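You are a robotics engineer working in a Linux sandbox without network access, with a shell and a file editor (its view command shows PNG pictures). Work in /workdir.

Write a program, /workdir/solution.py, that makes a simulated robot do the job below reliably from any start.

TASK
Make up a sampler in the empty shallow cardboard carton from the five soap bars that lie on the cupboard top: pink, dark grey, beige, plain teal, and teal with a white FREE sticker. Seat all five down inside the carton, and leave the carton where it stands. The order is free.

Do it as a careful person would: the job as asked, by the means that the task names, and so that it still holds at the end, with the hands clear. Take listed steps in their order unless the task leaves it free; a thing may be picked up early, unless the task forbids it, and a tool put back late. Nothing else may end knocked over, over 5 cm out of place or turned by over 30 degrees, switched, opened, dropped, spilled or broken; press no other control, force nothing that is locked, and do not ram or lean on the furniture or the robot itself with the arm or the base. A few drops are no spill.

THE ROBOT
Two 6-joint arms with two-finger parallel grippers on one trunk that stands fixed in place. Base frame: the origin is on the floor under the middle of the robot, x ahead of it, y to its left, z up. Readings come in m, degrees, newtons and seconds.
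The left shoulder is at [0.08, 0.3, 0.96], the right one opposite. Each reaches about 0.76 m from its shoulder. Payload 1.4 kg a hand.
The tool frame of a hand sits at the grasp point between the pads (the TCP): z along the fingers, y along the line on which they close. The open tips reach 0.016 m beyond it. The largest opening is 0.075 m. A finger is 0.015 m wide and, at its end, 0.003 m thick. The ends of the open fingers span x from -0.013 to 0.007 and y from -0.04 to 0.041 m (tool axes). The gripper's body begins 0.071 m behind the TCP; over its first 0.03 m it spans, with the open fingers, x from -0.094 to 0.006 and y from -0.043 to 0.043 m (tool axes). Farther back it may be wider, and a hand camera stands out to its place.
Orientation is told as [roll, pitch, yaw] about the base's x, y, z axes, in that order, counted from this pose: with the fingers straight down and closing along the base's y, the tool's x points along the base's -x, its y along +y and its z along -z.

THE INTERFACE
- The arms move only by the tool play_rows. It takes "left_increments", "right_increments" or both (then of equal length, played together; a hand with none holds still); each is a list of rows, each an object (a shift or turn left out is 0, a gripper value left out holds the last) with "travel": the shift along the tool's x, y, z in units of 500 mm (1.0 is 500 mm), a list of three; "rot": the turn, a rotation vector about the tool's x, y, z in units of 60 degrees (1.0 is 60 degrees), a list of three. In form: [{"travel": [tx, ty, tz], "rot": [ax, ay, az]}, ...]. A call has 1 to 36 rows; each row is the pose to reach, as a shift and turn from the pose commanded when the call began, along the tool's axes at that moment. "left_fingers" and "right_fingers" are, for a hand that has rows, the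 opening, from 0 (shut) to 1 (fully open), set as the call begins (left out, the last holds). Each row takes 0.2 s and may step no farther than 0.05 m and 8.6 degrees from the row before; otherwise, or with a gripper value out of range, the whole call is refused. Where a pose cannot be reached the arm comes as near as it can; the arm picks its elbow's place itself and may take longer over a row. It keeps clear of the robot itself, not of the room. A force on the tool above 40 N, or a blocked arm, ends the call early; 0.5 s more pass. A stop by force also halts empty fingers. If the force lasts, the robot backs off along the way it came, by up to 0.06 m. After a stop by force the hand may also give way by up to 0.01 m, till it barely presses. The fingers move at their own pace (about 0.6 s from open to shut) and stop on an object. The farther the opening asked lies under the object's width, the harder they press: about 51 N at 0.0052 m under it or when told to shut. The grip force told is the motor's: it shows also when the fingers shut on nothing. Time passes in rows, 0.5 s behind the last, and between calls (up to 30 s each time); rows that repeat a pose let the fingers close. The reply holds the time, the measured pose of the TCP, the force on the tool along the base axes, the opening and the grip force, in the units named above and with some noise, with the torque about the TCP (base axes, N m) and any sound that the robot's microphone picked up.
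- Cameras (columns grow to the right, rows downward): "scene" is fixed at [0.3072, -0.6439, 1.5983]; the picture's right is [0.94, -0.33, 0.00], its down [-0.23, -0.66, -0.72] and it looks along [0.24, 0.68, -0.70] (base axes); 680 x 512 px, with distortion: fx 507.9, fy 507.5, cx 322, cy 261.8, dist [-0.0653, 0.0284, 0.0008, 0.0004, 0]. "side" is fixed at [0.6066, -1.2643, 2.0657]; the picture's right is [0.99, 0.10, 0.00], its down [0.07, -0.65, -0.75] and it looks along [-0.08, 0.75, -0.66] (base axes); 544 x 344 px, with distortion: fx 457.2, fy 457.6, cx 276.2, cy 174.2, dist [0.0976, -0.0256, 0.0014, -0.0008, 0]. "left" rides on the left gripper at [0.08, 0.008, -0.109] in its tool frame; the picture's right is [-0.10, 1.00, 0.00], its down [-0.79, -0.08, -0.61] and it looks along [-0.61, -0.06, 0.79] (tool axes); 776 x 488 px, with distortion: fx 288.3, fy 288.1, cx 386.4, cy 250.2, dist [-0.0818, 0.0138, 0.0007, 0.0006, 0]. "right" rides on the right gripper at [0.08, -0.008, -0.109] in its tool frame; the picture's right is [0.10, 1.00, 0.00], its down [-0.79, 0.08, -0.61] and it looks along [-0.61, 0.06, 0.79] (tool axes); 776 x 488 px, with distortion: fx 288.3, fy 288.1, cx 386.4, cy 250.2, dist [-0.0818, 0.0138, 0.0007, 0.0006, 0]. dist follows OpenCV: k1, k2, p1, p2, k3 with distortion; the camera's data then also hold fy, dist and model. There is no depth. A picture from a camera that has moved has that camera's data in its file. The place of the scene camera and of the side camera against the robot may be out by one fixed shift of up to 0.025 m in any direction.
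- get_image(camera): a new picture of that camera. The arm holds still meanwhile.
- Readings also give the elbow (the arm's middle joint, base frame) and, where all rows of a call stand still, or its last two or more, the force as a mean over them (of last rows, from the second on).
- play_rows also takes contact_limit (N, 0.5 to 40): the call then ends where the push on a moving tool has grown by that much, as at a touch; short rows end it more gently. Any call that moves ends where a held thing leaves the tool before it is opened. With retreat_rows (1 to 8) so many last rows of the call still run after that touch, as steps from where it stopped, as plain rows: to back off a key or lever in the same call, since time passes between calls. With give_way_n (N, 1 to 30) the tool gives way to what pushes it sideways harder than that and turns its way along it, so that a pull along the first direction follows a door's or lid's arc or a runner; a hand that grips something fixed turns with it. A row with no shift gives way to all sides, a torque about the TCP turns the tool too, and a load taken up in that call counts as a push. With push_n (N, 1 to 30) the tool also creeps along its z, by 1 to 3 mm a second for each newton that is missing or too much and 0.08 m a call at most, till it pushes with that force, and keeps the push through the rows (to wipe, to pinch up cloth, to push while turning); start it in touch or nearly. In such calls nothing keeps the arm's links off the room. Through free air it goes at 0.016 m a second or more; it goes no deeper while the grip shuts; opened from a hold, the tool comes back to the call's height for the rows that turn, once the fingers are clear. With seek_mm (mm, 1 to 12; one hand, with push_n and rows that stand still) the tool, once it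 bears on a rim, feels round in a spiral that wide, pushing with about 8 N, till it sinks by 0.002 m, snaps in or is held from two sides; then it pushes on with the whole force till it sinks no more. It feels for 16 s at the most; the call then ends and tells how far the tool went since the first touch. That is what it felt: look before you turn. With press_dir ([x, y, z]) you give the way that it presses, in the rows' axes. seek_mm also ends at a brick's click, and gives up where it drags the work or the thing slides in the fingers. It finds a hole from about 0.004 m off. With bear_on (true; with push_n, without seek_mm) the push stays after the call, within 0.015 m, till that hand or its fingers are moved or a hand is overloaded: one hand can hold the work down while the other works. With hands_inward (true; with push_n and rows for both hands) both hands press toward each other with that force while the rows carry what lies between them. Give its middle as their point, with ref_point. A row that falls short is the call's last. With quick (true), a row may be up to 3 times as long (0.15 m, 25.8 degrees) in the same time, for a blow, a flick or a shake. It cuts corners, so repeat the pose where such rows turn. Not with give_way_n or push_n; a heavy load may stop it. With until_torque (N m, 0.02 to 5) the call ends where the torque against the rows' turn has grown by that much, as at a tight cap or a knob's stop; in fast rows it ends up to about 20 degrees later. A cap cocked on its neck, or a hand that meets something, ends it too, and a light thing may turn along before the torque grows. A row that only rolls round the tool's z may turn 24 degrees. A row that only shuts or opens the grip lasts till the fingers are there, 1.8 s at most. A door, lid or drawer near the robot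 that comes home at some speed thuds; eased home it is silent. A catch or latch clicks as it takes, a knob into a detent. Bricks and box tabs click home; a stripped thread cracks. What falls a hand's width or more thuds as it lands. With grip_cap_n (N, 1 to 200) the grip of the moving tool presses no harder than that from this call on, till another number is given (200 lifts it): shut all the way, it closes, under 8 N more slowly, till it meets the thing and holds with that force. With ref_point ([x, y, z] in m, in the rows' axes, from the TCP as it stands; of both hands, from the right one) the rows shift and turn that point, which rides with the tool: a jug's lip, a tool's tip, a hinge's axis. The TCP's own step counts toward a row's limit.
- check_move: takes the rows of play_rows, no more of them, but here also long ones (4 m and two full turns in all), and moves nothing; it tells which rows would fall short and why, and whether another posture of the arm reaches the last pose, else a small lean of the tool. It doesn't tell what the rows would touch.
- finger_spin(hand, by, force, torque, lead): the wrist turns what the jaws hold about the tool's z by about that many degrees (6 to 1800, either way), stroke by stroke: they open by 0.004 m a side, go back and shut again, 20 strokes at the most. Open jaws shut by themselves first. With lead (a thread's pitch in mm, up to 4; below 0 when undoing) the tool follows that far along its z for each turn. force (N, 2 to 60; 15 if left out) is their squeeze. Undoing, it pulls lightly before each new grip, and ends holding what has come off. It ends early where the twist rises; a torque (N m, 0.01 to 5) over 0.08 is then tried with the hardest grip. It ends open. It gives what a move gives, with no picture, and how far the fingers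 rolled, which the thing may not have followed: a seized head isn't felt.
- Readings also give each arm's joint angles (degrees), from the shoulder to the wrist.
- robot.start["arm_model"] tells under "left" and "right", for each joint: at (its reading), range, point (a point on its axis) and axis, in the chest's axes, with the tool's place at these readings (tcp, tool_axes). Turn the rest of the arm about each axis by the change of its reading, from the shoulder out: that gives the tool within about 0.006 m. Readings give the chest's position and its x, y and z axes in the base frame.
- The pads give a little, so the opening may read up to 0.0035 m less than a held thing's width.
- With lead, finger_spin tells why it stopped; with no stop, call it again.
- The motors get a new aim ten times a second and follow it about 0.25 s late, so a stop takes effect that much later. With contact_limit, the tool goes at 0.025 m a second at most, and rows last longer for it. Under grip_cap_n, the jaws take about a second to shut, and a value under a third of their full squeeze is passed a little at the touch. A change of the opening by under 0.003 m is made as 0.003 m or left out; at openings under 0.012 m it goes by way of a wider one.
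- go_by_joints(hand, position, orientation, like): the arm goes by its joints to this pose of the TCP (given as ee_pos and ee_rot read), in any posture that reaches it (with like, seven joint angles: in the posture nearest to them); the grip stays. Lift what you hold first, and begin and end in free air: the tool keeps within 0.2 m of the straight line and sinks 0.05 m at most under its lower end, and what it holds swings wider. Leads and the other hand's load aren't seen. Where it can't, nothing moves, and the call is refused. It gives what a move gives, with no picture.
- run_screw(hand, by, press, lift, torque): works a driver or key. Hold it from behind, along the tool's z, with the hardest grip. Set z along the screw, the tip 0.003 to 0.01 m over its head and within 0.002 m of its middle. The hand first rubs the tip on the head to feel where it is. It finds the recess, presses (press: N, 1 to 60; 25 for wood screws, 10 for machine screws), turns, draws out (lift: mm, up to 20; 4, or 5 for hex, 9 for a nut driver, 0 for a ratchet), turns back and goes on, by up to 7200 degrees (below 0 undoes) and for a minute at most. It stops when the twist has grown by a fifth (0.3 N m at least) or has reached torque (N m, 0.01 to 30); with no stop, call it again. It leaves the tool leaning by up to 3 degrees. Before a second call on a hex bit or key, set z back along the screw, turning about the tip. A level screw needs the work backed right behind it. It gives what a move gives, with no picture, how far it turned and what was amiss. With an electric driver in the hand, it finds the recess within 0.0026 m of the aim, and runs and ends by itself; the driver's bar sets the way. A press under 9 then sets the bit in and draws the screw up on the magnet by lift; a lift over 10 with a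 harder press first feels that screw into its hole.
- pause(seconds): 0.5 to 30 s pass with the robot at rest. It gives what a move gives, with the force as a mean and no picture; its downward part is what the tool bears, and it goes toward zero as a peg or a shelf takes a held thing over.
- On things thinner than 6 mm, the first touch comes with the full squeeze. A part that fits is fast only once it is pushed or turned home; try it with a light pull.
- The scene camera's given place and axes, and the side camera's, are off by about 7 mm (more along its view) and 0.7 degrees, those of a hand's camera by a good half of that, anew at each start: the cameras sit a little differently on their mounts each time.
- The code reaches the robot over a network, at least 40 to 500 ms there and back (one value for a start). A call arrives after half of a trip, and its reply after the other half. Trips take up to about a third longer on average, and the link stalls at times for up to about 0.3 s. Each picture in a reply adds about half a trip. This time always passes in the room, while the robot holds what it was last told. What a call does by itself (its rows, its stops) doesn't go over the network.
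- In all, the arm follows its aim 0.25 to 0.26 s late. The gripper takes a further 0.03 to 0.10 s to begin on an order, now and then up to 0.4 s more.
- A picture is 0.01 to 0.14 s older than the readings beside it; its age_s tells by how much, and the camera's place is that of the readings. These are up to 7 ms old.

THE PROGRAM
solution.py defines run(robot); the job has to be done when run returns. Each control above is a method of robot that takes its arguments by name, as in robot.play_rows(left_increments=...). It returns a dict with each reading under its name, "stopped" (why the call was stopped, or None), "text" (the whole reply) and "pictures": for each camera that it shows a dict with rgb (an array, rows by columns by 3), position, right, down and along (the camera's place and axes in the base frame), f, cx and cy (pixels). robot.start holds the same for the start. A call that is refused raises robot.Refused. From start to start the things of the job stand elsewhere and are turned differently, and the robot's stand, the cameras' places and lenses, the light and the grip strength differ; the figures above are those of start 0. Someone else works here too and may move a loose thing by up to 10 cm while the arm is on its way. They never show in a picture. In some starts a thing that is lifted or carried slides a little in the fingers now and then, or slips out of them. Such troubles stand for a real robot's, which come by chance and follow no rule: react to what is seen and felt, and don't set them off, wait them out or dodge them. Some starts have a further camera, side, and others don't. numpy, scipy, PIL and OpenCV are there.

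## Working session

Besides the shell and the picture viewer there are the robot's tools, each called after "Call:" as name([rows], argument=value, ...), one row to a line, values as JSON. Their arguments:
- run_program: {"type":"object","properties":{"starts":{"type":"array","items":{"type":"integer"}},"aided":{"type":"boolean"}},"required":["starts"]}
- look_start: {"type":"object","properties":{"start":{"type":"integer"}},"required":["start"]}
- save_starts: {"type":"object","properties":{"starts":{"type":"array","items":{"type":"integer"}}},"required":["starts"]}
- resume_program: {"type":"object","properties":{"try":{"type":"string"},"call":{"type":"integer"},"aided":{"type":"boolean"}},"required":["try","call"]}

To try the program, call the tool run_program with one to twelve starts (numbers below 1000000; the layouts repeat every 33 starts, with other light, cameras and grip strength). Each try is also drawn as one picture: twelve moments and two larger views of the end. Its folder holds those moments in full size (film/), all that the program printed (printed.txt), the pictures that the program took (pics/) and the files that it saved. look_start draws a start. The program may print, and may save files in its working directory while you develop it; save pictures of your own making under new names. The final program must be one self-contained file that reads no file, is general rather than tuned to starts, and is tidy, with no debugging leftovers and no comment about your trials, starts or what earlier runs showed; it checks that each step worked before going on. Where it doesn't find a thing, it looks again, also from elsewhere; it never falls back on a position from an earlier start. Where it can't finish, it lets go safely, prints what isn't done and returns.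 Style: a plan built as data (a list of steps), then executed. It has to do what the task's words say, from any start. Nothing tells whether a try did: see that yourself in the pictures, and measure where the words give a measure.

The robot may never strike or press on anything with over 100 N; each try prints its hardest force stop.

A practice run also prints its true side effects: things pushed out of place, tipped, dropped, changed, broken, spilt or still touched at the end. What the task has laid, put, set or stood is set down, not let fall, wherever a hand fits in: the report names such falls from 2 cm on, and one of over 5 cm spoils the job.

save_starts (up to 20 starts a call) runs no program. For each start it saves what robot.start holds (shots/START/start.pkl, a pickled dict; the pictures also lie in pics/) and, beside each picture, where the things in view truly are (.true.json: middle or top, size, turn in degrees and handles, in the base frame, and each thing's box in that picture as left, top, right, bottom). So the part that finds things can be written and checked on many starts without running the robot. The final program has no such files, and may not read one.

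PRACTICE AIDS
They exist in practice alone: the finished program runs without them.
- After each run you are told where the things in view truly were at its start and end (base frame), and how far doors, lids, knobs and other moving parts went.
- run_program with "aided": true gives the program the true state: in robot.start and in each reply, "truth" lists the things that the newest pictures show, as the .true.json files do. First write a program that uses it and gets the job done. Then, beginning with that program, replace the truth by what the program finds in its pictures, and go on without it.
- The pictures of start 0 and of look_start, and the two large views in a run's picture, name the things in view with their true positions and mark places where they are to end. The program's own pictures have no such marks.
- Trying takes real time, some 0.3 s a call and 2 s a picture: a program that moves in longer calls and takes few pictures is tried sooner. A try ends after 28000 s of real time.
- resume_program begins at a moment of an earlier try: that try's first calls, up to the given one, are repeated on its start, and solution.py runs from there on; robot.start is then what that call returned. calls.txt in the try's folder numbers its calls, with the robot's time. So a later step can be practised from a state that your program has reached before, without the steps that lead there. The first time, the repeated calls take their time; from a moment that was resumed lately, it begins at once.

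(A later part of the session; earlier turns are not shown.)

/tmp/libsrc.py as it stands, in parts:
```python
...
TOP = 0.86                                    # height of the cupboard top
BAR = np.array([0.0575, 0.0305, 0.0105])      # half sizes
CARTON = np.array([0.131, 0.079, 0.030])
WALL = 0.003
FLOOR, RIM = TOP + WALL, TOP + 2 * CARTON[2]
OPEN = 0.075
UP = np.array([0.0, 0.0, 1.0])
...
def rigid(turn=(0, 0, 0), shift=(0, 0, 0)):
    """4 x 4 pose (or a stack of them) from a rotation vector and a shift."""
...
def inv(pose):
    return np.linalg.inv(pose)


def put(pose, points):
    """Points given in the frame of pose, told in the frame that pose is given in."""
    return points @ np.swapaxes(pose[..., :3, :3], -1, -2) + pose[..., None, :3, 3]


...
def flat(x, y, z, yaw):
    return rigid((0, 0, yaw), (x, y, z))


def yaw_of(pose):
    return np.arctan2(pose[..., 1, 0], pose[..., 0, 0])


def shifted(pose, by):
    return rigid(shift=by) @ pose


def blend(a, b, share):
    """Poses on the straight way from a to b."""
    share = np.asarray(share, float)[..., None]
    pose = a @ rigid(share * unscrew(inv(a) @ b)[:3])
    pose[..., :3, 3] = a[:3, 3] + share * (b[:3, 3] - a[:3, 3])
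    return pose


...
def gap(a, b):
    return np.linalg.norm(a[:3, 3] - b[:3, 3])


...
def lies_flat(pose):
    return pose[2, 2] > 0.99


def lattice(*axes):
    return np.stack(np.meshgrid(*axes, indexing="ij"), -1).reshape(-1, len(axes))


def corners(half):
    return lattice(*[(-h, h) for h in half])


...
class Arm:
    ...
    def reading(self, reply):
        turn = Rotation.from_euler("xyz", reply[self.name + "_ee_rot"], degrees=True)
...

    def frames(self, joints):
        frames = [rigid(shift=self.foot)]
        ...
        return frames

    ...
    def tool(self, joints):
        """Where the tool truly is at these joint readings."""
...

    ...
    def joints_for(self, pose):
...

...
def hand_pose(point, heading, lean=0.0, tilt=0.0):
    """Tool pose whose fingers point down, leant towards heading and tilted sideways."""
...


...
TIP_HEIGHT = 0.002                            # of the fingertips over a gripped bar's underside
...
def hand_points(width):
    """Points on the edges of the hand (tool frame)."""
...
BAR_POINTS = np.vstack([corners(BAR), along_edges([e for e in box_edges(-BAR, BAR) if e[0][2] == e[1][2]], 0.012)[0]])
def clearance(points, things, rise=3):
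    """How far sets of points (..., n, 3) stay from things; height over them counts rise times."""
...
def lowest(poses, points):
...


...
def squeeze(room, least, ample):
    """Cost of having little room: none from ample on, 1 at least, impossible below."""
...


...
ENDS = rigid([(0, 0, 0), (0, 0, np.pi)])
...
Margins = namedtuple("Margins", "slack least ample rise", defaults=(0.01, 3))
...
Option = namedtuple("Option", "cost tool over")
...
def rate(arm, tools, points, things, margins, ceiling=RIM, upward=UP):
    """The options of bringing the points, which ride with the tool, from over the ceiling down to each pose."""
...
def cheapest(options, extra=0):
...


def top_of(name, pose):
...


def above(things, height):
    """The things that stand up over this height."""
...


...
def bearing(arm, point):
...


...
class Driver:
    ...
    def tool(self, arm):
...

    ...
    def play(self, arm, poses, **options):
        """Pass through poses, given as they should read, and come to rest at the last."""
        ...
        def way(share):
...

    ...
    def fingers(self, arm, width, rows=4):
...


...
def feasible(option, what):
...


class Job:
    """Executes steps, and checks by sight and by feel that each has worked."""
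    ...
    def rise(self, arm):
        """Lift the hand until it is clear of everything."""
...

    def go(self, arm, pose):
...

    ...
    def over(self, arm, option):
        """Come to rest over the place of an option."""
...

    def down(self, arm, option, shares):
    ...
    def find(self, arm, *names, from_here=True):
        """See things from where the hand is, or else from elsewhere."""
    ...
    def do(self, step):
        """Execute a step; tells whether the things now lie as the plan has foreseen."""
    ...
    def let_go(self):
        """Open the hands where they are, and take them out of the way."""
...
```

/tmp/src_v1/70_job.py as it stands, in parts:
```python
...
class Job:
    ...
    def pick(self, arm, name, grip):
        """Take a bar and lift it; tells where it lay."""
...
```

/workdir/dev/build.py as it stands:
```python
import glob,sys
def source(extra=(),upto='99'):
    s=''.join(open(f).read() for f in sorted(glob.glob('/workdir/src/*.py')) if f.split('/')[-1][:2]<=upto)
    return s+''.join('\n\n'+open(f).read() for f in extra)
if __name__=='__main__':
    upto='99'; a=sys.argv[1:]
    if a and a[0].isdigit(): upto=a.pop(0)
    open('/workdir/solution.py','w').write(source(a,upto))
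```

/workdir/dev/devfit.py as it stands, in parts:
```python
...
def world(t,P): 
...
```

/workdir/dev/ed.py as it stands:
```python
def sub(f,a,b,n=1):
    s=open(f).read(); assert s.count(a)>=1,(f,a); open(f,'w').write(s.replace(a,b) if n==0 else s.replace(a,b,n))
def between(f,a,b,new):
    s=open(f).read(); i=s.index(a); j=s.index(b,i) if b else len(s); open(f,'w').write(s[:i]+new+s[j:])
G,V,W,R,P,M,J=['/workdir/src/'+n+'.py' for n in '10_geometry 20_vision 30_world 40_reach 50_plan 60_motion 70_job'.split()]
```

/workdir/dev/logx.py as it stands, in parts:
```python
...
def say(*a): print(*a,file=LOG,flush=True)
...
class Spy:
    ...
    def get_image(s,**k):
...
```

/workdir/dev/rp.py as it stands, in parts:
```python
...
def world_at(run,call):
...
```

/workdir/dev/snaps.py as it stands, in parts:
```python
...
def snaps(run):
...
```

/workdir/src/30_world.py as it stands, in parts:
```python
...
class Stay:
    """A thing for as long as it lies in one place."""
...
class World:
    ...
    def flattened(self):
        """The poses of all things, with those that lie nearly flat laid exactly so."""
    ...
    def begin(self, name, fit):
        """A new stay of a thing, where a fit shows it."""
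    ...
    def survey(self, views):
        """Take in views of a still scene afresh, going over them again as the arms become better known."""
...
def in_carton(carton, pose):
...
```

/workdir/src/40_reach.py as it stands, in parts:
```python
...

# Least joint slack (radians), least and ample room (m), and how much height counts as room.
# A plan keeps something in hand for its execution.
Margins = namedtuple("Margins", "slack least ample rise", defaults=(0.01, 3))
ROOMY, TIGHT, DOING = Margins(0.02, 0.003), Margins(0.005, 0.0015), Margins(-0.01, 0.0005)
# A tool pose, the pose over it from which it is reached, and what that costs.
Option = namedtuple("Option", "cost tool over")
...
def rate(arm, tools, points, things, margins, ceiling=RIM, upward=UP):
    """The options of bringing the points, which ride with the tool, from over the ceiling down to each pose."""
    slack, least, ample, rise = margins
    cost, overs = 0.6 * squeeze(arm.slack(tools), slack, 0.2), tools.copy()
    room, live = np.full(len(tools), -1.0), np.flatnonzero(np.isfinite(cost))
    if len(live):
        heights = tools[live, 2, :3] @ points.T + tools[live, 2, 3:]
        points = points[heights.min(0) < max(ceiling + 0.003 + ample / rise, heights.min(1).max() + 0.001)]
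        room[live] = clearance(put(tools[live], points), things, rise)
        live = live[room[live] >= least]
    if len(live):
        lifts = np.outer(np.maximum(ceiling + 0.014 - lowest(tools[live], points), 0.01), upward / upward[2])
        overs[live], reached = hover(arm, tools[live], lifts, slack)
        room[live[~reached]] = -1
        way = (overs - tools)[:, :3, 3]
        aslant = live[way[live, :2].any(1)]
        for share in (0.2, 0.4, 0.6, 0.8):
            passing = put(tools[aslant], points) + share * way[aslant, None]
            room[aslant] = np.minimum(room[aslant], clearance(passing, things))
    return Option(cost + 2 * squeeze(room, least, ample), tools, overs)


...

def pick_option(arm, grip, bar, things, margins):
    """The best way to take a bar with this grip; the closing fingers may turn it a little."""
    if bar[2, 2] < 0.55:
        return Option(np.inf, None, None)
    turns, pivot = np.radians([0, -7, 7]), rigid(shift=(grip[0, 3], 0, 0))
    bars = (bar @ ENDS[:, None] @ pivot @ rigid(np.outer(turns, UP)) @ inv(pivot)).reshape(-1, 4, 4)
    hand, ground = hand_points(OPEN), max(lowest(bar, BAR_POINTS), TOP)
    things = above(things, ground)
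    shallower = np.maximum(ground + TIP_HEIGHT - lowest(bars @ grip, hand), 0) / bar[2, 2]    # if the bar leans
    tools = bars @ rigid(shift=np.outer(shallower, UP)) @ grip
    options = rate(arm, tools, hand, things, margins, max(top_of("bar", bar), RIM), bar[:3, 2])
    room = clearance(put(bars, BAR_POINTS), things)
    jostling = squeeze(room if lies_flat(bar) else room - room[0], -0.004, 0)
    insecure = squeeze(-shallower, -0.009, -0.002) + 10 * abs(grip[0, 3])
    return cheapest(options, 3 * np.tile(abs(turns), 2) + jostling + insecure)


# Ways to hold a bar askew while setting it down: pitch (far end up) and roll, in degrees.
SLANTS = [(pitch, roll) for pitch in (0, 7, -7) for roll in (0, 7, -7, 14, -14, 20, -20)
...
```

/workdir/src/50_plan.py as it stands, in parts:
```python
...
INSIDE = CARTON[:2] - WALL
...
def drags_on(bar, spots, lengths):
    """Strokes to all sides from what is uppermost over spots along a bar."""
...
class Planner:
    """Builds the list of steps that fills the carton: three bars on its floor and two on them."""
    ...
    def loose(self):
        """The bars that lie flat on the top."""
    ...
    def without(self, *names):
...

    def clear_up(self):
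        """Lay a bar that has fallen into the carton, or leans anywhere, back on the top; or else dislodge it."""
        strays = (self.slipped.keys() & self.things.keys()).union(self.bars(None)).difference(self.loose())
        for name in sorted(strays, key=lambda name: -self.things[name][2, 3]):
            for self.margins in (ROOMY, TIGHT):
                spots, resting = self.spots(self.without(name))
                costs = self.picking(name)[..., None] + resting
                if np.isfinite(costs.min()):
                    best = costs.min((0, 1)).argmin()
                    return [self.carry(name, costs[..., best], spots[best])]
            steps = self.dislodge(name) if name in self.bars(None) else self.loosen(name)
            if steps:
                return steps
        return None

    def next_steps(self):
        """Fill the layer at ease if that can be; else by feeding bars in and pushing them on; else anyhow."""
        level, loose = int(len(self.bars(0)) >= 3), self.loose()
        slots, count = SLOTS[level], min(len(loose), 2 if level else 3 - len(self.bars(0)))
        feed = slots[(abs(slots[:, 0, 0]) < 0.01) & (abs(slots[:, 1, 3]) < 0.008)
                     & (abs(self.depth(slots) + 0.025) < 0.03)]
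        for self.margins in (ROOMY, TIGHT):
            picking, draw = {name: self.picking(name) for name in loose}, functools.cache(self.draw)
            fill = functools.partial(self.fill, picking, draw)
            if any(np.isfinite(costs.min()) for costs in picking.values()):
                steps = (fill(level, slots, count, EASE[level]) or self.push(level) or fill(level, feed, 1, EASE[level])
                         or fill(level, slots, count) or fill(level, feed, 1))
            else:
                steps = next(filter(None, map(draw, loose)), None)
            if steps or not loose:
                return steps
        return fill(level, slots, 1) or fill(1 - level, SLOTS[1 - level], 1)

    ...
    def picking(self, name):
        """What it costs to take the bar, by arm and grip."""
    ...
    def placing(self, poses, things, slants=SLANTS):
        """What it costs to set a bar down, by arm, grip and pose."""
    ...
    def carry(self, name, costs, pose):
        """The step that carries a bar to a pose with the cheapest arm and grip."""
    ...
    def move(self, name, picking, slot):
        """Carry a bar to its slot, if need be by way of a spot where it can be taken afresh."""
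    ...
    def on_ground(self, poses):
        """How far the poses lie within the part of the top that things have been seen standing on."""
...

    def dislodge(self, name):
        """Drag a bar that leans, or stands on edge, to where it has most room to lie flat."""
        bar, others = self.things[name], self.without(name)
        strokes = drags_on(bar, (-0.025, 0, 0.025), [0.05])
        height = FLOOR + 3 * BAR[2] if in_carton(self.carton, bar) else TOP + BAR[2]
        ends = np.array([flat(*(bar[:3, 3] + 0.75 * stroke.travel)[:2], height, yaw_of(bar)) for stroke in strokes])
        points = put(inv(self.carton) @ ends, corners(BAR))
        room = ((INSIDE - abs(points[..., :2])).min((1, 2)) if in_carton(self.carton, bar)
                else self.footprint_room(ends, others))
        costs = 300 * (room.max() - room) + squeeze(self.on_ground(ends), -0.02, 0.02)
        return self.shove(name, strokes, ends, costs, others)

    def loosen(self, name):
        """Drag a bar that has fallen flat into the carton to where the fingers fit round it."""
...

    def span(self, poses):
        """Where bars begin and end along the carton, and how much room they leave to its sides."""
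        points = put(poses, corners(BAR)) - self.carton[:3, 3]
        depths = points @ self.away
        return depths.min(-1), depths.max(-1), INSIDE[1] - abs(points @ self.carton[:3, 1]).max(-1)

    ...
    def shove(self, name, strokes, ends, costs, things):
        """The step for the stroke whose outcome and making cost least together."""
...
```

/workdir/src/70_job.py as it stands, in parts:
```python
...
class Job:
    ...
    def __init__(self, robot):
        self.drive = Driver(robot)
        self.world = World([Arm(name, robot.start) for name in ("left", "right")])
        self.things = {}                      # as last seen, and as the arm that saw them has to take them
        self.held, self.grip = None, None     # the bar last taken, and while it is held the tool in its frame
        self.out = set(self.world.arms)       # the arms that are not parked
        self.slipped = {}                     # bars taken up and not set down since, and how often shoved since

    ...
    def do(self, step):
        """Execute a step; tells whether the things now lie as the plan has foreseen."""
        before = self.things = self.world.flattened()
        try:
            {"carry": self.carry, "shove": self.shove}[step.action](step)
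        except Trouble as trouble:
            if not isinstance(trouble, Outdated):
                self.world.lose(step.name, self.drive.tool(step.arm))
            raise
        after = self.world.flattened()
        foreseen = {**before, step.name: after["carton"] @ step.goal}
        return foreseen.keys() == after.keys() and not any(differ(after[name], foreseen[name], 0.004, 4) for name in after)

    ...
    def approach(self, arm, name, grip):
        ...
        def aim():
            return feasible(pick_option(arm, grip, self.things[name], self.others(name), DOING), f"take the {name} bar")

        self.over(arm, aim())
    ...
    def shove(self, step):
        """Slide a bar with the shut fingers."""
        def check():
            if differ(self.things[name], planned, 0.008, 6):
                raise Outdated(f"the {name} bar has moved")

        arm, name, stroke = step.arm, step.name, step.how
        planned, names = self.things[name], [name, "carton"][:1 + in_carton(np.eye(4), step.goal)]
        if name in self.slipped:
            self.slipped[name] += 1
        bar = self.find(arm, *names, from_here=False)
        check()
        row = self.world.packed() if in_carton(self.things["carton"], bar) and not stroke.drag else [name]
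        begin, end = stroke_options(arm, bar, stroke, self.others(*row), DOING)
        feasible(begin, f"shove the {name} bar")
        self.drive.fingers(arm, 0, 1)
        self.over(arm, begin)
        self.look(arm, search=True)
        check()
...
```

```bash
cd /workdir/dev; sed -n '/STEP #102/,/STEP #162/p' ../runs/025_start34/log.txt | cut -c1-200;  sed -n '/STEP #341/,/STEP #396/p' ../runs/025_start43/log.txt | cut -c1-200; python3 - <<'E'
from snaps import *
np.set_printoptions(precision=4,suppress=True,linewidth=200)
for run,a,b in (('025_start34',102,162),('025_start43',341,396),('025_start38',98,122)):
    S=snaps(run); last=None; prev=None
    for s in S:
        if not a<=s['call']<=b: continue
        if s['kind']=='rows':
            h='left' if 'left_increments' in s['args'] else 'right'
            if 'push_n' in s['args']:
                r=s['reply']; print(' #',s['call'],h,'from',prev[h+'_ee_pos'],prev[h+'_ee_rot'],prev[h+'_force'],'to',r[h+'_ee_pos'],r[h+'_force'],'t',round(r['t']-prev['t'],1))
            prev=s['reply']
        if s['kind']=='truth' and s['truth']:
            cur=[(t['centre'],t['yaw']) for t in s['truth'] if 'bar' in t['name'] and t['centre'][2]>.872]
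            if cur!=last: print('#',s['call'],cur)
            last=cur
E
```

```text
STEP #102 t=251 D:pla:L([0,0],[-21,-12])>0(4,-4,89)
  look #105 t0.8 b1.3 c0.6 s0.8 d0.7 wob 1.3
  look #109 t1.3 b1.3 c1.2 s3.1 wob 1.7
  down #115 cost 0.6 lean 30 slack 0.35 -2,-1,-6 1,0,3 0,-1,1 0,2,-1 1,0,3 0,-1,2 F [ 0.7 -1.1  0.8]
  look #121 b1.3 c1.0 s0.8 d0.7 t+ wob 1.4
  TROUBLE #121 Outdated the plain teal bar did not slide w 0.0751
PLAN #123 0s D:pla:L([0,0],[-21,-12])>0(1,-3,89)
STEP #123 t=297 D:pla:L([0,0],[-21,-12])>0(1,-3,89)
  look #125 t0.3 b1.2 c0.4 s0.5 d0.6 wob 0.9
  look #129 t1.1 b1.2 c0.7 s1.7 wob 1.2
  down #135 cost 0.6 lean 30 slack 0.24 1,0,-2 -2,1,-3 1,-1,2 3,0,4 -1,0,-3 -1,-1,-2 F [-1.3  1.2 -1.4]
  look #142 b1.1 c0.8 s0.5 d0.8 t+ wob 1.2
  TROUBLE #142 Outdated the plain teal bar did not slide w 0.0745
PLAN #144 0s D:pla:R([0,0],[-21,-12])>0(0,-3,88)
STEP #144 t=326 D:pla:R([0,0],[-21,-12])>0(0,-3,88)
  look #146 t1.4 b1.2 c1.4 p1.4 wob 1.7
  look #150 t1.8 c1.8 b1.6 wob 2.2
  down #154 cost 1.8 lean 47 slack -0.00 0,1,-2 -1,0,1 1,0,0 0,1,0 F [4.  2.8 1.7]
  look #160 b1.2 c1.2 p1.5 t+ wob 1.8
  TROUBLE #160 Outdated the plain teal bar did not slide w 0.0751
PLAN #162 7s c:pin:L(37,0)>0(-67,0,75) c:dar:R(46,18)>1(34,0,60) c:sti:R(46,0)>1(-60,0,60)
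STEP #162 t=358 c:pin:L(37,0)>0(-67,0,75)
STEP #341 t=740 D:sti:L([0,0],[25,0])>0(73,9,91)
  look #344 b1.2 t1.2 c1.2 d1.3 p1.8 s2.3 wob 1.9
  look #348 b1.4 c1.8 d2.3 s2.2 wob 2.4
  down #354 cost 0.0 lean 0 slack 0.26 -1,0,0 -1,1,-1 0,-1,2 1,0,1 0,0,-2 0,0,-1 F [ 2.7 -1.  -0.1]
  look #360 b1.1 t0.9 c1.3 d1.4 p1.3 s+ wob 1.5
  TROUBLE #360 Outdated the stickered teal bar did not slide w 0.0749
PLAN #362 1s D:sti:L([0,0],[21,12])>0(78,2,91)
STEP #362 t=793 D:sti:L([0,0],[21,12])>0(78,2,91)
  look #364 b0.9 t0.7 c0.8 d0.9 p1.4 s1.4 wob 1.7
  look #367 b1.4 c1.7 d2.1 s2.4 wob 2.6
  down #371 cost 0.0 lean 0 slack 0.25 -2,1,-4 0,-1,2 0,-1,0 0,0,0 F [-1.2 -0.7  1.3]
  look #377 b1.0 t0.9 c1.4 d1.2 p1.5 s+ wob 1.4
  TROUBLE #377 Outdated the stickered teal bar did not slide w 0.0746
PLAN #379 1s D:sti:R([0,0],[21,12])>0(77,1,91)
STEP #379 t=825 D:sti:R([0,0],[21,12])>0(77,1,91)
  look #381 b0.9 c0.6 d2.2 s1.5 wob 1.2
  look #384 b1.0 t1.4 c0.8 d2.9 s1.7 wob 1.4
  down #388 cost 0.6 lean 30 slack 0.44 -2,-2,-4 0,0,3 0,0,1 1,1,1 F [4.6 5.2 0.3]
  look #394 b0.8 t1.4 c0.4 d2.7 s+ wob 0.7
  TROUBLE #394 Outdated the stickered teal bar did not slide w 0.0749
PLAN #396 7s c:pla:L(46,0)>1(-57,-17,180) c:pin:L(0,0)>1(53,0,105)
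STEP #396 t=861 c:pla:L(46,0)>1(-57,-17,180)
# 102 [([0.642, 0.099, 0.874], -68.0), ([0.577, 0.08, 0.874], -70.0)]
 # 116 left from [0.5774, 0.0795, 0.9104] [1.1, -32.3, -42.8] [0.7, -1.1, 0.8] to [0.5736, 0.071, 0.905] [6.6, -0.9, 4.4] t 5.8
# 121 [([0.642, 0.099, 0.874], -68.0), ([0.575, 0.08, 0.874], -70.0)]
 # 136 left from [0.5716, 0.0774, 0.9073] [-6.0, -32.1, -44.5] [-1.3, 1.2, -1.4] to [0.5669, 0.0681, 0.9063] [7.3, -1.4, 4.1] t 5.9
# 142 [([0.642, 0.099, 0.874], -68.0), ([0.575, 0.079, 0.874], -70.0)]
 # 155 right from [0.5745, 0.0763, 0.9063] [-19.4, -44.4, 100.2] [4.0, 2.8, 1.7] to [0.5691, 0.074, 0.9015] [-0.7, -0.9, 3.6] t 5.9
# 341 [([0.508, 0.097, 0.874], -118.0), ([0.573, 0.042, 0.874], 62.0), ([0.415, 0.114, 0.874], 62.0)]
 # 355 left from [0.4123, 0.1122, 0.903] [0.9, 2.3, 50.1] [2.7, -1.0, -0.1] to [0.4288, 0.1085, 0.9012] [-6.3, 0.3, 5.5] t 5.8
# 360 [([0.508, 0.097, 0.874], -118.0), ([0.574, 0.042, 0.874], 62.0), ([0.416, 0.114, 0.874], 62.0)]
 # 372 left from [0.415, 0.1115, 0.9046] [0.7, 2.3, 50.3] [-1.2, -0.7, 1.3] to [0.4282, 0.1155, 0.9011] [-7.0, 0.7, 5.4] t 5.7
# 377 [([0.509, 0.097, 0.874], -118.0), ([0.574, 0.042, 0.874], 62.0), ([0.417, 0.114, 0.874], 62.0)]
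 # 389 right from [0.421, 0.1143, 0.909] [-4.3, -30.0, 69.4] [4.6, 5.2, 0.3] to [0.4495, 0.139, 0.9039] [-5.3, -3.1, 5.8] t 5.8
# 394 [([0.509, 0.097, 0.874], -118.0), ([0.574, 0.042, 0.874], 62.0), ([0.419, 0.116, 0.874], 62.0)]
# 98 [([0.626, 0.149, 0.874], -6.0), ([0.624, 0.081, 0.874], -1.0)]
 # 112 left from [0.6621, 0.1507, 0.8984] [11.3, -39.5, -60.1] [-8.4, 1.3, -0.2] to [0.6561, 0.1454, 0.8891] [6.2, -0.3, 4.4] t 6.0
# 120 [([0.627, 0.149, 0.874], -6.0), ([0.624, 0.081, 0.874], -1.0)]
```

```bash
cd /workdir/dev; ls; cat dragx.py 2>/dev/null | head -60; cat ../runs/022*/log.txt | grep -v look | cut -c1-200 | tail -40
```

```text
acc.py
ana0.py
ana1.py
ana2.py
ana3.py
base.py
build.py
cache
cal.pkl
cam.py
chk.py
devfit.py
dragx.py
dropx.py
e1.py
e2.py
e3.py
e4.py
e5.py
ed.py
fr.py
fr2.py
fr3.py
fr4.py
fr5.py
fr6.py
injx.py
injy.py
kin.py
labels.pkl
lib.py
logx.py
mc.py
mc2.py
mont.py
outl.py
outl0.pkl
outl1.pkl
outl2.py
probe1.py
probe2.py
probe3.py
pts.pkl
rp.py
snaps.py
t10.py
t11.py
t12.py
t13.py
t14.py
t15.py
t16.py
t17.py
t18.py
t19.py
t2.py
t20.py
t21.py
t22.py
t3.py
t4.py
t5.py
t6.py
t7.py
t8.py
t9.py
t_survey.py
t_view.py
truecam.pkl
truth.py
vis0.py
vp.py
x1.py
x2.py
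x3.py
x4.py
x5.py
x6.py
xbase.py
def run(robot):
    robot=Spy(robot); job=Job(robot); job.survey(); D=job.drive
    tips=hand_points(0.0); tips=tips[tips[:,2]>-.05]
    trials=[(0,0,5),(35,0,5),(45,90,5),(35,0,10),(50,-60,8),(20,0,3),(35,0,2),(45,45,5)]; k=0
    for name in list(NAMES)*2:
        if k>=len(trials): break
        lean,roll,N=trials[k]
        try:
            T=job.world.flattened(); bar=T[name]; arm=job.world.arms[int(bar[1,3]<0)]
            job.go(arm,next(vantages(arm,bar[:3,3]))); job.find(arm,name); bar=job.things[name]; others=job.others(name)
            best=None
            for sx in (-.03,.03):
              for ang in range(0,360,30):
                spot=bar[:3,:3]@(sx,0,BAR[2]); tr=.05*flat(0,0,0,np.radians(ang))[:3,0]
                way=slides(bar,Stroke((spot*(1,1,0))[None],tr[None]),.064)[0,1]
                room=clearance(put(way,BAR_POINTS),others).min()
                if tr@spot<0.0005 or cv2.pointPolygonTest(job.world.ground,tuple(way[-1,:2,3]),True)<0.0: continue
                c=bar[:3,3]+spot; t=hand_pose(c,bearing(arm,c),np.radians(lean))@rigid(np.radians(roll)*UP)
                p=put(t,tips); low=p[p[:,2]<p[:,2].min()+.002].mean(0); t=shifted(t,np.r_[(c-low)[:2],c[2]-p[:,2].min()+.003])
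                o=rate(arm,np.array([t,shifted(t,tr)]),hand_points(0.0),others,Margins(.02,.006,.02,1))
                cost=o.cost.max()+squeeze(room,.005,.03)
                if np.isfinite(cost) and (best is None or cost<best[0]): best=(cost,o,spot,tr,way[-1])
            if best is None: say('skip',name,trials[k]); continue
            _,o,spot,tr,pred=best; k+=1; begin,end=[Option(*(c[i] for c in o)) for i in (0,1)]
            D.fingers(arm,0,1); job.over(arm,begin); job.down(arm,begin,(.3,.6,.85,1))
            r0=arm.reading(D.reply); t0=D.tool(arm); r1=arm.frames(arm.joints_for(end.tool))[-1]
            D.play(arm,[r0]*8+list(blend(r0,r1,np.arange(1,11)/10)),push_n=N,press_dir=(r0[:3,:3].T@-UP).tolist())
            say('DRAG',name,'lean',lean,'roll',roll,'N',N,'spot',spot*1000,'travel',tr*1000,'tool moved',(D.tool(arm)-t0)[:3,3]*1000,'F',np.array(D.reply[arm.name+'_force']),D.reply['text'][:150].replace('\n',' '))
            job.up(arm,end); D.fingers(arm,OPEN,1); job.world.stays[name]=Stay(name,pred)
            job.go(arm,next(vantages(arm,pred[:3,3]))); job.find(arm,name); now=aligned(job.things[name],bar)
            say('   RESULT moved',(now-bar)[:3,3]*1000,'turn %.0f'%np.degrees(yaw_of(inv(bar)@now)),'pred',(pred-bar)[:3,3]*1000,'%.0f'%np.degrees(yaw_of(inv(bar)@pred)),'spot moved',(put(now@inv(bar),(bar[:3,3]+spot)[None])[0]-bar[:3,3]-spot)*1000)
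        except Trouble as e: say('trouble',e); job.let_go()
SURVEY #28 20s ctpb ctpb ctpb ct ctb ctspd ctsd cs csd c cd cspdb c(560,10,890|169) t(626,199,870|-50) s(452,-186,870|-172) p(435,199,870|162) d(542,-310,871|100) b(452,336,871|56)
  down #40 cost 0.0 lean 0 slack 0.32 1,-1,3 -2,0,-4 -1,1,0 1,-1,2 -1,1,-2 1,-1,-2 F [-0.4 -0.1 -1.4]
DRAG pink lean 0 roll 0 N 5 spot [-28.4   9.5  10.6] travel [-50.   0.   0.] tool moved [-33.5  -2.8  -3.6] F [ 6.2 -1.4  7.1] t: 92.2 left_ee_pos: [0.3812, 0.2018, 0.8974] left_ee_rot: [3.0, -8.2, -1
  up w 0.0000 -13,1,-7 1,2,-4 0,1,0 | stroke 
   RESULT moved [-20.3  -0.2   0.6] turn -1 pred [-49.3   2.4   0. ] 5 spot moved [-20.1   0.5   0.5]
  down #56 cost 0.0 lean 35 slack 1.00 0,1,1 -1,-1,0 0,0,-2 0,0,-1 F [ 2.5 -0.1  1.1]
DRAG dark grey lean 35 roll 0 N 5 spot [  5.3 -29.5  10.5] travel [-43.3 -25.    0. ] tool moved [-12.8 -22.   -3.7] F [3.8 0.6 4.6] t: 121.2 left_ee_pos: [0.3016, 0.4073, 1.1083] left_ee_rot: [5.5, -
  up w 0.0000 -23,-2,-24 -3,-1,-8 1,0,1 | stroke 
   RESULT moved [-24.4 -14.7  -0.6] turn -20 pred [-35.3 -24.7   0. ] -15 spot moved [-34.7 -14.7  -0.6]
  down #73 cost 0.0 lean 45 slack 0.45 0,1,0 1,-1,-1 0,1,1 0,0,0 F [0.  0.5 1.7]
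DRAG beige lean 45 roll 90 N 5 spot [16.6 25.  10.5] travel [50.  0.  0.] tool moved [ 59.1   2.3 -20.8] F [-3.8 -0.1  3.7] t: 153.8 left_ee_pos: [0.5188, 0.359, 0.8915] left_ee_rot: [51.8, 2.4, -81.1
  up w 0.0000 -5,-2,-12 0,1,0 1,-1,0 | stroke 
   RESULT moved [-2.6  0.9  0.3] turn 1 pred [44.7  4.5  0. ] -13 spot moved [-3.1  1.2  0.3]
  down #90 cost 0.0 lean 35 slack 0.70 0,0,-1 -1,1,0 -1,0,-2 2,0,2 1,0,1 F [-2.7  0.7  0.6]
DRAG plain teal lean 35 roll 0 N 10 spot [-19.3  22.9  10.5] travel [ 0. 50.  0.] tool moved [27.7 36.9 -7.6] F [-2.7 -1.6  6. ] t: 183.9 left_ee_pos: [0.6359, 0.257, 0.9055] left_ee_rot: [3.4, -47.0,
  up w 0.0000 -14,13,-24 -6,0,-14 0,0,3 | stroke 
   RESULT moved [-17.1  43.1   0.1] turn 5 pred [-4.3 47.   0. ] -10 spot moved [-19.1  41.3   0.1]
  down #106 cost 0.0 lean 50 slack 0.61 0,0,-1 0,-1,-2 1,1,1 1,0,0 F [-0.5 -0.4  1.7]
DRAG stickered teal lean 50 roll -60 N 8 spot [29.7  4.2 10.4] travel [50.  0.  0.] tool moved [70.6  5.6 -9.5] F [-5.  -0.2  7.3] t: 216.6 left_ee_pos: [0.3005, 0.4076, 1.1086] left_ee_rot: [5.8, -36
  up w 0.0000 -8,-3,-27 -5,1,-10 -2,-1,1 | stroke 
   RESULT moved [18.6 -8.9  0.2] turn -1 pred [49.9  1.1  0. ] -2 spot moved [18.6 -9.3  0.3]
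  down #123 cost 0.0 lean 20 slack 0.74 1,0,-2 0,-1,1 1,0,-3 0,0,0 F [ 3.9 -1.6  0.7]
DRAG pink lean 20 roll 0 N 3 spot [ 28.2 -10.1  10.5] travel [50.  0.  0.] tool moved [ 54.1  -1.4 -11.5] F [-4.6  0.3  0.6] t: 250.4 left_ee_pos: [0.5038, 0.1827, 0.8961] left_ee_rot: [3.1, -25.0, -1
  up w 0.0000 -2,3,-5 0,-1,2 | stroke 
   RESULT moved [26.5 -3.4  0.6] turn 2 pred [49.2 -2.6  0. ] 5 spot moved [26.8 -2.4  0.7]
  down #141 cost 0.0 lean 35 slack 1.06 -1,0,-1 0,0,3 0,-1,-1 0,0,-2 -2,0,-2 1,0,1 F [-0.4  0.4 -0.1]
DRAG dark grey lean 35 roll 0 N 2 spot [ -5.  -29.6  10.5] travel [ 43.3 -25.    0. ] tool moved [ 55.8 -22.9  -4.8] F [-5.9  1.6  3.6] t: 282.1 left_ee_pos: [0.2996, 0.4061, 1.112] left_ee_rot: [5.7,
  up w 0.0000 -7,-3,-15 -1,2,1 | stroke 
   RESULT moved [ 25.  -14.8   0.6] turn 13 pred [ 35.3 -24.7   0. ] 15 spot moved [ 31.7 -15.1   0.6]
  down #156 cost 0.0 lean 45 slack 0.58 1,0,-2 0,1,-1 0,-1,0 0,0,-1 F [-1.2  0.3  1.8]
DRAG beige lean 45 roll 45 N 5 spot [16.3 25.1 10.5] travel [50.  0.  0.] tool moved [ 59.8   5.  -19.7] F [-2.6  0.4  3.4] t: 311.1 left_ee_pos: [0.5199, 0.3606, 0.8934] left_ee_rot: [43.9, -31.1, -4
  up w 0.0000 -4,-4,-12 -1,-1,-1 -1,0,0 | stroke 
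   RESULT moved [ 0.1 -3.4  0.4] turn -4 pred [44.6  4.5  0. ] -13 spot moved [ 1.9 -4.7  0.3]
```

```bash
cd /workdir/dev; cat > dragy.py <<'E'
def run(robot):
    robot=Spy(robot); job=Job(robot); job.survey(); D=job.drive
    P=Planner(job.world,[],{}); loose=P.loose(); pick={n:P.picking(n) for n in loose}
    slot=P.carton@flat(0,0,WALL+BAR[2]-CARTON[2],np.pi/2)
    name=min(loose,key=lambda n:(pick[n]+P.placing(slot[None],P.without(n))[...,0]).min())
    for st in P.move(name,pick[name],slot): job.do(st)
    def truth(arm):
        r=robot.get_image(camera=arm.name); b=[t for t in r['truth'] if 'bar' in t['name'] and t['centre'][2]>.872]; c=[t for t in r['truth'] if 'carton' in t['name']]
        return [np.array(x[0]['centre'])*1000 if x else np.zeros(3) for x in (b,c)]
    tips=hand_points(0.0); tips=tips[tips[:,2]>.01]
    trials=[(0,0,2,45),(30,0,2,45),(15,0,6,45),(30,0,-4,45),(30,0,1,45),(45,0,2,45),(0,0,-7,45),(30,20,2,45),(15,0,10,55),(30,0,-7,45)]
    for k,(lean,roll,N,L) in enumerate(trials):
        try:
            T=job.world.flattened(); bar=T[name]; C=T['carton']; best=None
            job.find(job.world.arms[k%2],name,'carton',from_here=False); t0=truth(job.world.arms[k%2]); T=job.world.flattened(); bar=T[name]; C=T['carton']; others={n:p for n,p in T.items() if n!=name}
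            tr=-np.sign((inv(C)@bar)[0,3])*C[:3,0]*L/1000
            for arm in job.world.arms[::1-2*(k%2)]:
              for hd in (0,-15,15,-30,30):
                c=bar[:3,3]+BAR[2]*UP; t=hand_pose(c,bearing(arm,c)+np.radians(hd),np.radians(lean))@rigid(np.radians(roll)*UP)
                p=put(t,tips); t=shifted(t,c-p[p[:,2].argmin()]+.003*UP)
                o=rate(arm,np.array([t,shifted(t,tr)]),hand_points(0.0),others,Margins(.02,.006,.02,1))
                cost=o.cost.max()+abs(hd)/50
                if np.isfinite(cost) and (best is None or cost<best[0]): best=(cost,o,arm)
            if best is None: say('skip',trials[k]); continue
            _,o,arm=best; begin,end=[Option(*(c[i] for c in o)) for i in (0,1)]
            job.go(arm,begin.over); D.fingers(arm,0,1); job.over(arm,begin); job.down(arm,begin,(.3,.6,.85,1))
            r0=arm.reading(D.reply); p0=D.tool(arm); r1=arm.frames(arm.joints_for(end.tool))[-1]
            if N>0: D.play(arm,[r0]*8+list(blend(r0,r1,np.arange(1,17)/16)),push_n=N,press_dir=(-r0[2,:3]).tolist())
            else:
                dn=(N-3)*UP/1000; D.play(arm,[shifted(r0,dn)]*3+list(shifted(blend(r0,r1,np.arange(1,17)/16),dn)))
            F=np.array(D.reply[arm.name+'_force']); mv=(D.tool(arm)-p0)[:3,3]*1000
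            job.rise(arm); D.fingers(arm,OPEN,1); job.world.stays[name]=Stay(name,shifted(bar,tr/2))
            job.find(arm,name,'carton',from_here=False); t1=truth(arm)
            say('DRAG',arm.name,trials[k],'travel',tr*1000,'tool',mv,'F',F,'bar',t1[0]-t0[0],'carton',t1[1]-t0[1])
        except Trouble as e: say('trouble',e); job.let_go(); job.survey()
E
python3 build.py logx.py dragy.py
```

```text
(no output)
```

Call:
run_program(starts=[43], aided=true)

```text
start 43: the program ran to its end; ended at 390 s after 197 calls; force stops 0; side effects: none; picture: runs/026_start43/film.png
truly, at the start (base frame, m): soap bar middle [0.47, 0.27, 0.87], turned 0.0 degrees; soap carton middle [0.504, 0.089, 0.891], turned 151.0 degrees; soap bar middle [0.428, -0.273, 0.87], turned -101.0 degrees; soap bar middle [0.474, 0.366, 0.87], turned -170.0 degrees; soap bar middle [0.692, 0.328, 0.87], turned -171.0 degrees; stickered soap bar middle [0.46, -0.106, 0.87], turned -6.0 degrees; right cupboard door middle [0.381, -0.374, 0.67], turned to 0.0 degrees (shut 0.0, open 108.0); kitchen scale tare button middle [0.464, -0.515, 0.879], slid to -0.0 (shut 0.0, open 0.002); kitchen scale middle [0.55, -0.46, 0.869], turned -90.0 degrees; rubber stamp middle [0.752, -0.3, 0.899], turned -90.0 degrees
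truly, at the end (base frame, m): soap bar middle [0.47, 0.27, 0.87], turned 0.0 degrees; soap carton middle [0.505, 0.088, 0.891], turned 151.0 degrees; soap bar middle [0.509, 0.091, 0.874], turned -117.0 degrees; soap bar middle [0.474, 0.366, 0.87], turned -170.0 degrees; soap bar middle [0.692, 0.328, 0.87], turned -171.0 degrees; stickered soap bar middle [0.46, -0.106, 0.87], turned -6.0 degrees; kitchen scale tare button middle [0.464, -0.515, 0.879], slid to -0.0 (shut 0.0, open 0.002); kitchen scale middle [0.55, -0.46, 0.869], turned -90.0 degrees; left cupboard door middle [0.381, 0.174, 0.67], turned to 0.0 degrees (shut 0.0, open 108.0); right cupboard door middle [0.381, -0.374, 0.67], turned to 0.0 degrees (shut 0.0, open 108.0)
truly, parts that move: right cupboard door turns from 0 (shut) to 108 (open) degrees: 0 at the start, 0 to 0 on the way, 0 at the end; kitchen scale tare button slides from 0 (shut) to 2 (open) mm: -0 at the start, -0 to -0 on the way, -0 at the end; left cupboard door turns from 0 (shut) to 108 (open) degrees: 0 at the start, 0 to 0 on the way, 0 at the end
```

```bash
cd /workdir; grep -E 'DRAG|skip|trouble' runs/026_start43/log.txt | cut -c1-220
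```

```text
skip (0, 0, 2, 45)
DRAG left (30, 0, 2, 45) travel [ 39.5 -21.6  -0. ] tool [ 40.7 -20.9 -23.2] F [-5.2  4.1  2.6] bar [ 3. -1.  0.] carton [1. 0. 0.]
DRAG left (15, 0, 6, 45) travel [-39.5  21.6   0. ] tool [-11.9   8.   -1.9] F [ 6.4 -3.6  7.3] bar [-9.  4.  0.] carton [0. 0. 0.]
DRAG left (30, 0, -4, 45) travel [ 39.5 -21.6  -0. ] tool [ 39.8 -20.9  -7.4] F [-6.   3.4 -0.9] bar [ 8. -4.  0.] carton [0. 0. 0.]
DRAG left (30, 0, 1, 45) travel [-39.5  21.6   0. ] tool [-16.9  10.6  -4.8] F [ 3.7 -2.5  3.1] bar [-9.  6.  0.] carton [0. 0. 0.]
DRAG right (45, 0, 2, 45) travel [ 39.5 -21.6  -0. ] tool [ 50.2 -15.9 -23.7] F [-4.  -3.   3.3] bar [-2.  1.  0.] carton [0. 0. 0.]
skip (0, 0, -7, 45)
DRAG left (30, 20, 2, 45) travel [ 39.5 -21.6  -0. ] tool [ 41.3 -21.5 -25.1] F [-1.8  2.3  2.2] bar [ 5. -3.  0.] carton [0. 0. 0.]
skip (15, 0, 10, 55)
DRAG left (30, 0, -7, 45) travel [ 39.5 -21.6  -0. ] tool [ 40.2 -20.6  -9.3] F [-5.7  2.8  0.3] bar [ 7. -4.  0.] carton [ 0. -1.  0.]
```

```bash
cd /workdir; grep -E 'STEP|DROP|HUNT|SURVEY|TROUBLE|END|Error' runs/025_start40/log.txt | cut -c1-220; sed -n '1,/TROUBLE/p' runs/025_start40/log.txt | cut -c1-200
```

```text
SURVEY #28 40s ctpb ctpb ctsp ct ct ctds cds cds cds c cd cpb c(514,47,890|169) t(627,355,870|159) d(464,-266,871|-22) s(412,-128,870|-165) p(446,273,870|-129) b(422,416,871|-30)
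STEP #28 t=102 c:pin:L(46,0)>0(-82,0,90)
  TROUBLE #32 Outdated there is no way to take the pink bar w 0.0749
STEP #34 t=142 c:dar:R(46,0)>0(-82,0,90)
STEP #65 t=190 c:bei:L(37,0)>0(0,0,90)
DROP beige by -4
  TROUBLE #82 Trouble injected drop w 0.0745
SURVEY #109 24s ctpbd ctpbd ctpds ctd ctpbd ctpbds cbds cs cs cd cbd cpbds c(515,48,890|169) t(628,356,871|159) p(524,251,870|-130) b(504,57,874|-101) d(599,31,874|78) s(413,-127,870|-165)
STEP #109 t=303 c:bei:R(37,0)>T(-62,200,51)
STEP #139 t=354 c:pla:L(26,18)>0(-6,-7,90)
STEP #169 t=395 c:pin:L(14,0)>0(70,-0,90)
STEP #199 t=442 c:bei:R(46,0)>1(-60,0,60)
STEP #229 t=488 c:sti:R(37,0)>1(57,-8,180)
DROP stickered teal by 24
  TROUBLE #245 Trouble injected drop w 0.0749
SURVEY #272 23s bcs bc bcs bc bc bcs bcs c cs bc bc bcs b(575,38,895|-130) c(516,48,890|169) s(445,54,895|169) d(600,32,874|79) t(522,56,874|79) p(447,62,874|80)
STEP #272 t=579 c:sti:L(37,0)>T(107,-216,111)
STEP #301 t=628 c:sti:L(37,0)>1(57,-17,0)
END #331 t=669
SURVEY #28 40s ctpb ctpb ctsp ct ct ctds cds cds cds c cd cpb c(514,47,890|169) t(627,355,870|159) d(464,-266,871|-22) s(412,-128,870|-165) p(446,273,870|-129) b(422,416,871|-30)
PLAN #28 22s c:pin:L(46,0)>0(-82,0,90) c:bei:L(37,0)>0(0,0,90) c:dar:R(37,0)>0(82,0,90) c:pla:L(37,0)>1(-57,-17,0) c:sti:R(37,0)>1(62,0,75)
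STEP #28 t=102 c:pin:L(46,0)>0(-82,0,90)
  look #32 p41.9 t0.7 b0.9 wob 0.7
  TROUBLE #32 Outdated there is no way to take the pink bar w 0.0749
```

```bash
cd /workdir/dev; python3 - <<'E'
from ed import *
sub(R,'''Margins = namedtuple("Margins", "slack least ample rise", defaults=(0.01, 3))
ROOMY, TIGHT, DOING = Margins(0.02, 0.003), Margins(0.005, 0.0015), Margins(-0.01, 0.0005)
''','''Margins = namedtuple("Margins", "slack least ample rise graze", defaults=(0.01, 3, 0))
ROOMY, TIGHT, DOING = Margins(0.02, 0.003), Margins(0.005, 0.0015), Margins(-0.01, 0.0005)
WEDGING, WEDGED = TIGHT._replace(graze=0.002), DOING._replace(graze=0.0025)
''')
sub(R,'''# Least joint slack (radians), least and ample room (m), and how much height counts as room.
# A plan keeps something in hand for its execution.''','''# Least joint slack (radians), least and ample room (m), how much height counts as room, and by how much
# a finger may graze what lies beside a bar. A plan keeps something in hand for its execution.''')
sub(R,'''    slack, least, ample, rise = margins
''','''    slack, least, ample, rise, _ = margins
''')
between(R,'def pick_option(','# Ways to hold a bar askew','''# Ways to set the open fingers round a bar (turn, roll, shift sideways, shift up, cost): squarely, as their
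# closing may turn it a little; or with one finger close along it, to get that into a narrow gap.
SQUARELY = np.array([(turn, 0, 0, 0, 3 * abs(turn)) for turn in np.radians([0, -7, 7])])
NARROWLY = np.array([(0, roll, side * (OPEN / 2 - BAR[1] - BAR[2] * abs(roll) - play), up, 0.005 / play + 3 * abs(roll))
                     for roll, side, play, up in lattice(np.radians([0, -5, 5, -9, 9]), (-1, 1), (0.002, 0.0035), (0, 0.006))])


def pick_option(arm, grip, bar, things, margins):
    """The best way to take a bar with this grip."""
    if bar[2, 2] < 0.55:
        return Option(np.inf, None, None)
    turn, roll, aside, up, awkward = np.tile(np.vstack([SQUARELY, NARROWLY]) if margins.graze else SQUARELY, (2, 1)).T
    ends, pivot = np.repeat(ENDS, len(turn) // 2, axis=0), rigid(shift=(grip[0, 3], 0, 0))
    bars = bar @ ends @ pivot @ rigid(np.outer(turn, UP)) @ inv(pivot)
    askew = rigid(np.outer(roll, (1, 0, 0)), np.outer(aside, (0, 1, 0))) @ grip
    hand, ground = hand_points(OPEN - 2 * margins.graze), max(lowest(bar, BAR_POINTS), TOP)
    things = above(things, ground)
    shallower = np.maximum(ground + TIP_HEIGHT - lowest(bars @ askew, hand), up) / bar[2, 2]
    tools = bars @ rigid(shift=np.outer(shallower, UP)) @ askew
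    options = rate(arm, tools, hand, things, margins, max(top_of("bar", bar), RIM), bar[:3, 2])
    room = clearance(put(bars, BAR_POINTS), things)
    jostling = squeeze(room if lies_flat(bar) else room - room[0], -0.004, 0)
    insecure = squeeze(-shallower, -0.009, -0.002) + 10 * abs(grip[0, 3])
    return cheapest(options, awkward + jostling + insecure)


''')
between(P,'    def clear_up(self):','    def next_steps','''    def clear_up(self):
        """Lay a bar that has fallen into the carton, or leans anywhere, back on the top; or else dislodge it."""
        fallen = {name for name, tries in self.slipped.items() if tries < 5 and name in self.things}
        strays = fallen.union(self.bars(None)).difference(self.loose(), self.bars(0) if self.bars(1) else ())
        for name in sorted(strays, key=lambda name: -self.things[name][2, 3]):
            ways = [functools.partial(self.lay_aside, name, margins) for margins in (ROOMY, TIGHT, WEDGING)]
            ways.insert(3 - self.slipped.get(name, 0) % 2, functools.partial(self.dislodge, name))
            steps = next(filter(None, (way() for way in ways)), None)
            if steps:
                return steps
        return None

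    def lay_aside(self, name, margins):
        self.margins = margins
        spots, resting = self.spots(self.without(name))
        costs = self.picking(name)[..., None] + resting
        best = costs.min((0, 1)).argmin()
        return [self.carry(name, costs[..., best], spots[best])] if np.isfinite(costs.min()) else None

''')
between(P,'    def dislodge(self, name):','    def span(self','''    def dislodge(self, name):
        """Drag a fallen bar that cannot be taken to where it has most room to lie flat."""
        bar, others = self.things[name], self.without(name)
        strokes, inside = drags_on(bar, (-0.025, 0, 0.025), [0.045]), in_carton(self.carton, bar)
        share, height = (0.25, bar[2, 3]) if lies_flat(bar) else (0.7, FLOOR + 3 * BAR[2] if inside else TOP + BAR[2])
        ends = np.array([flat(*(bar[:3, 3] + share * stroke.travel)[:2], height, yaw_of(bar)) for stroke in strokes])
        room = clearance(put(ends, BAR_POINTS), above(others, height - BAR[2]))
        if inside:
            room = np.minimum(room, (INSIDE - abs(put(inv(self.carton) @ ends, corners(BAR))[..., :2])).min((1, 2)))
        costs = 300 * (room.max() - room) + squeeze(self.on_ground(ends), -0.02, 0.02)
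        return self.shove(name, strokes, ends, np.where(room < room.max() - 0.01, np.inf, costs), others)

''')
sub(J,'''        if name in self.slipped:
            self.slipped[name] += 1
''','')
sub(J,'''        before = self.things = self.world.flattened()
''','''        before = self.things = self.world.flattened()
        if step.name in self.slipped:
            self.slipped[step.name] += 1
''')
sub(J,'''bars taken up and not set down since, and how often shoved since''','''bars taken up and not set down since, and the tries to regain each''')
sub(J,'''            return feasible(pick_option(arm, grip, self.things[name], self.others(name), DOING), f"take the {name} bar")
''','''            for margins in (DOING, WEDGED)[:1 + (name in self.slipped or name in self.world.astray)]:
                option = pick_option(arm, grip, self.things[name], self.others(name), margins)
                if np.isfinite(option.cost):
                    break
            return feasible(option, f"take the {name} bar")
''')
E
cat > t23.py <<'E'
from rp import *
for run,call,n in (('024_start12',193,'beige'),('025_start34',102,'plain teal'),('025_start38',98,'pink'),('025_start43',341,'stickered teal')):
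  for k in (0,1):
    P=Planner(world_at(run,call),[],{n:k}); t=time.time(); p=P.clear_up() or []; 
    print(run,k,'%.0fs'%(time.time()-t),' '.join(map(show,p)),P.margins.graze)
    if p and p[0].action=='carry':
        o=pick_option(p[0].arm,p[0].how,P.things[n],P.without(n),WEDGED); rel=inv(P.things[n])@o.tool; print('   cost',o.cost,'pos',np.round(rel[:3,3]*1000,1),'roll',np.degrees(np.arcsin(rel[2,1])).round(1))
E
python3 t23.py
```

```text
024_start12 0 1s D:bei:L([4,24],[-38,22])>0(-2,6,91) 0.002
024_start12 1 0s D:bei:L([4,24],[-38,22])>0(-2,6,91) 0
025_start34 0 0s c:pla:L(26,0)>T(121,257,138) 0.002
   cost 3.6471499825818245 pos [ 0.  -3.4 12.2] roll 5.0
025_start34 1 0s D:pla:L([-8,23],[-38,-22])>0(11,-3,89) 0
025_start38 0 1s c:pin:L(37,35)>T(198,65,93) 0.002
   cost 3.4005721645721523 pos [-35.    1.8  11.7] roll 5.0
025_start38 1 1s D:pin:L([0,0],[-22,38])>0(80,-1,88) 0
025_start43 0 1s D:sti:L([-11,-22],[38,22])>0(84,8,91) 0.002
025_start43 1 1s D:sti:L([-11,-22],[38,22])>0(84,8,91) 0
```

```bash
cd /workdir/dev; python3 build.py logx.py injy.py
```

```text
(no output)
```

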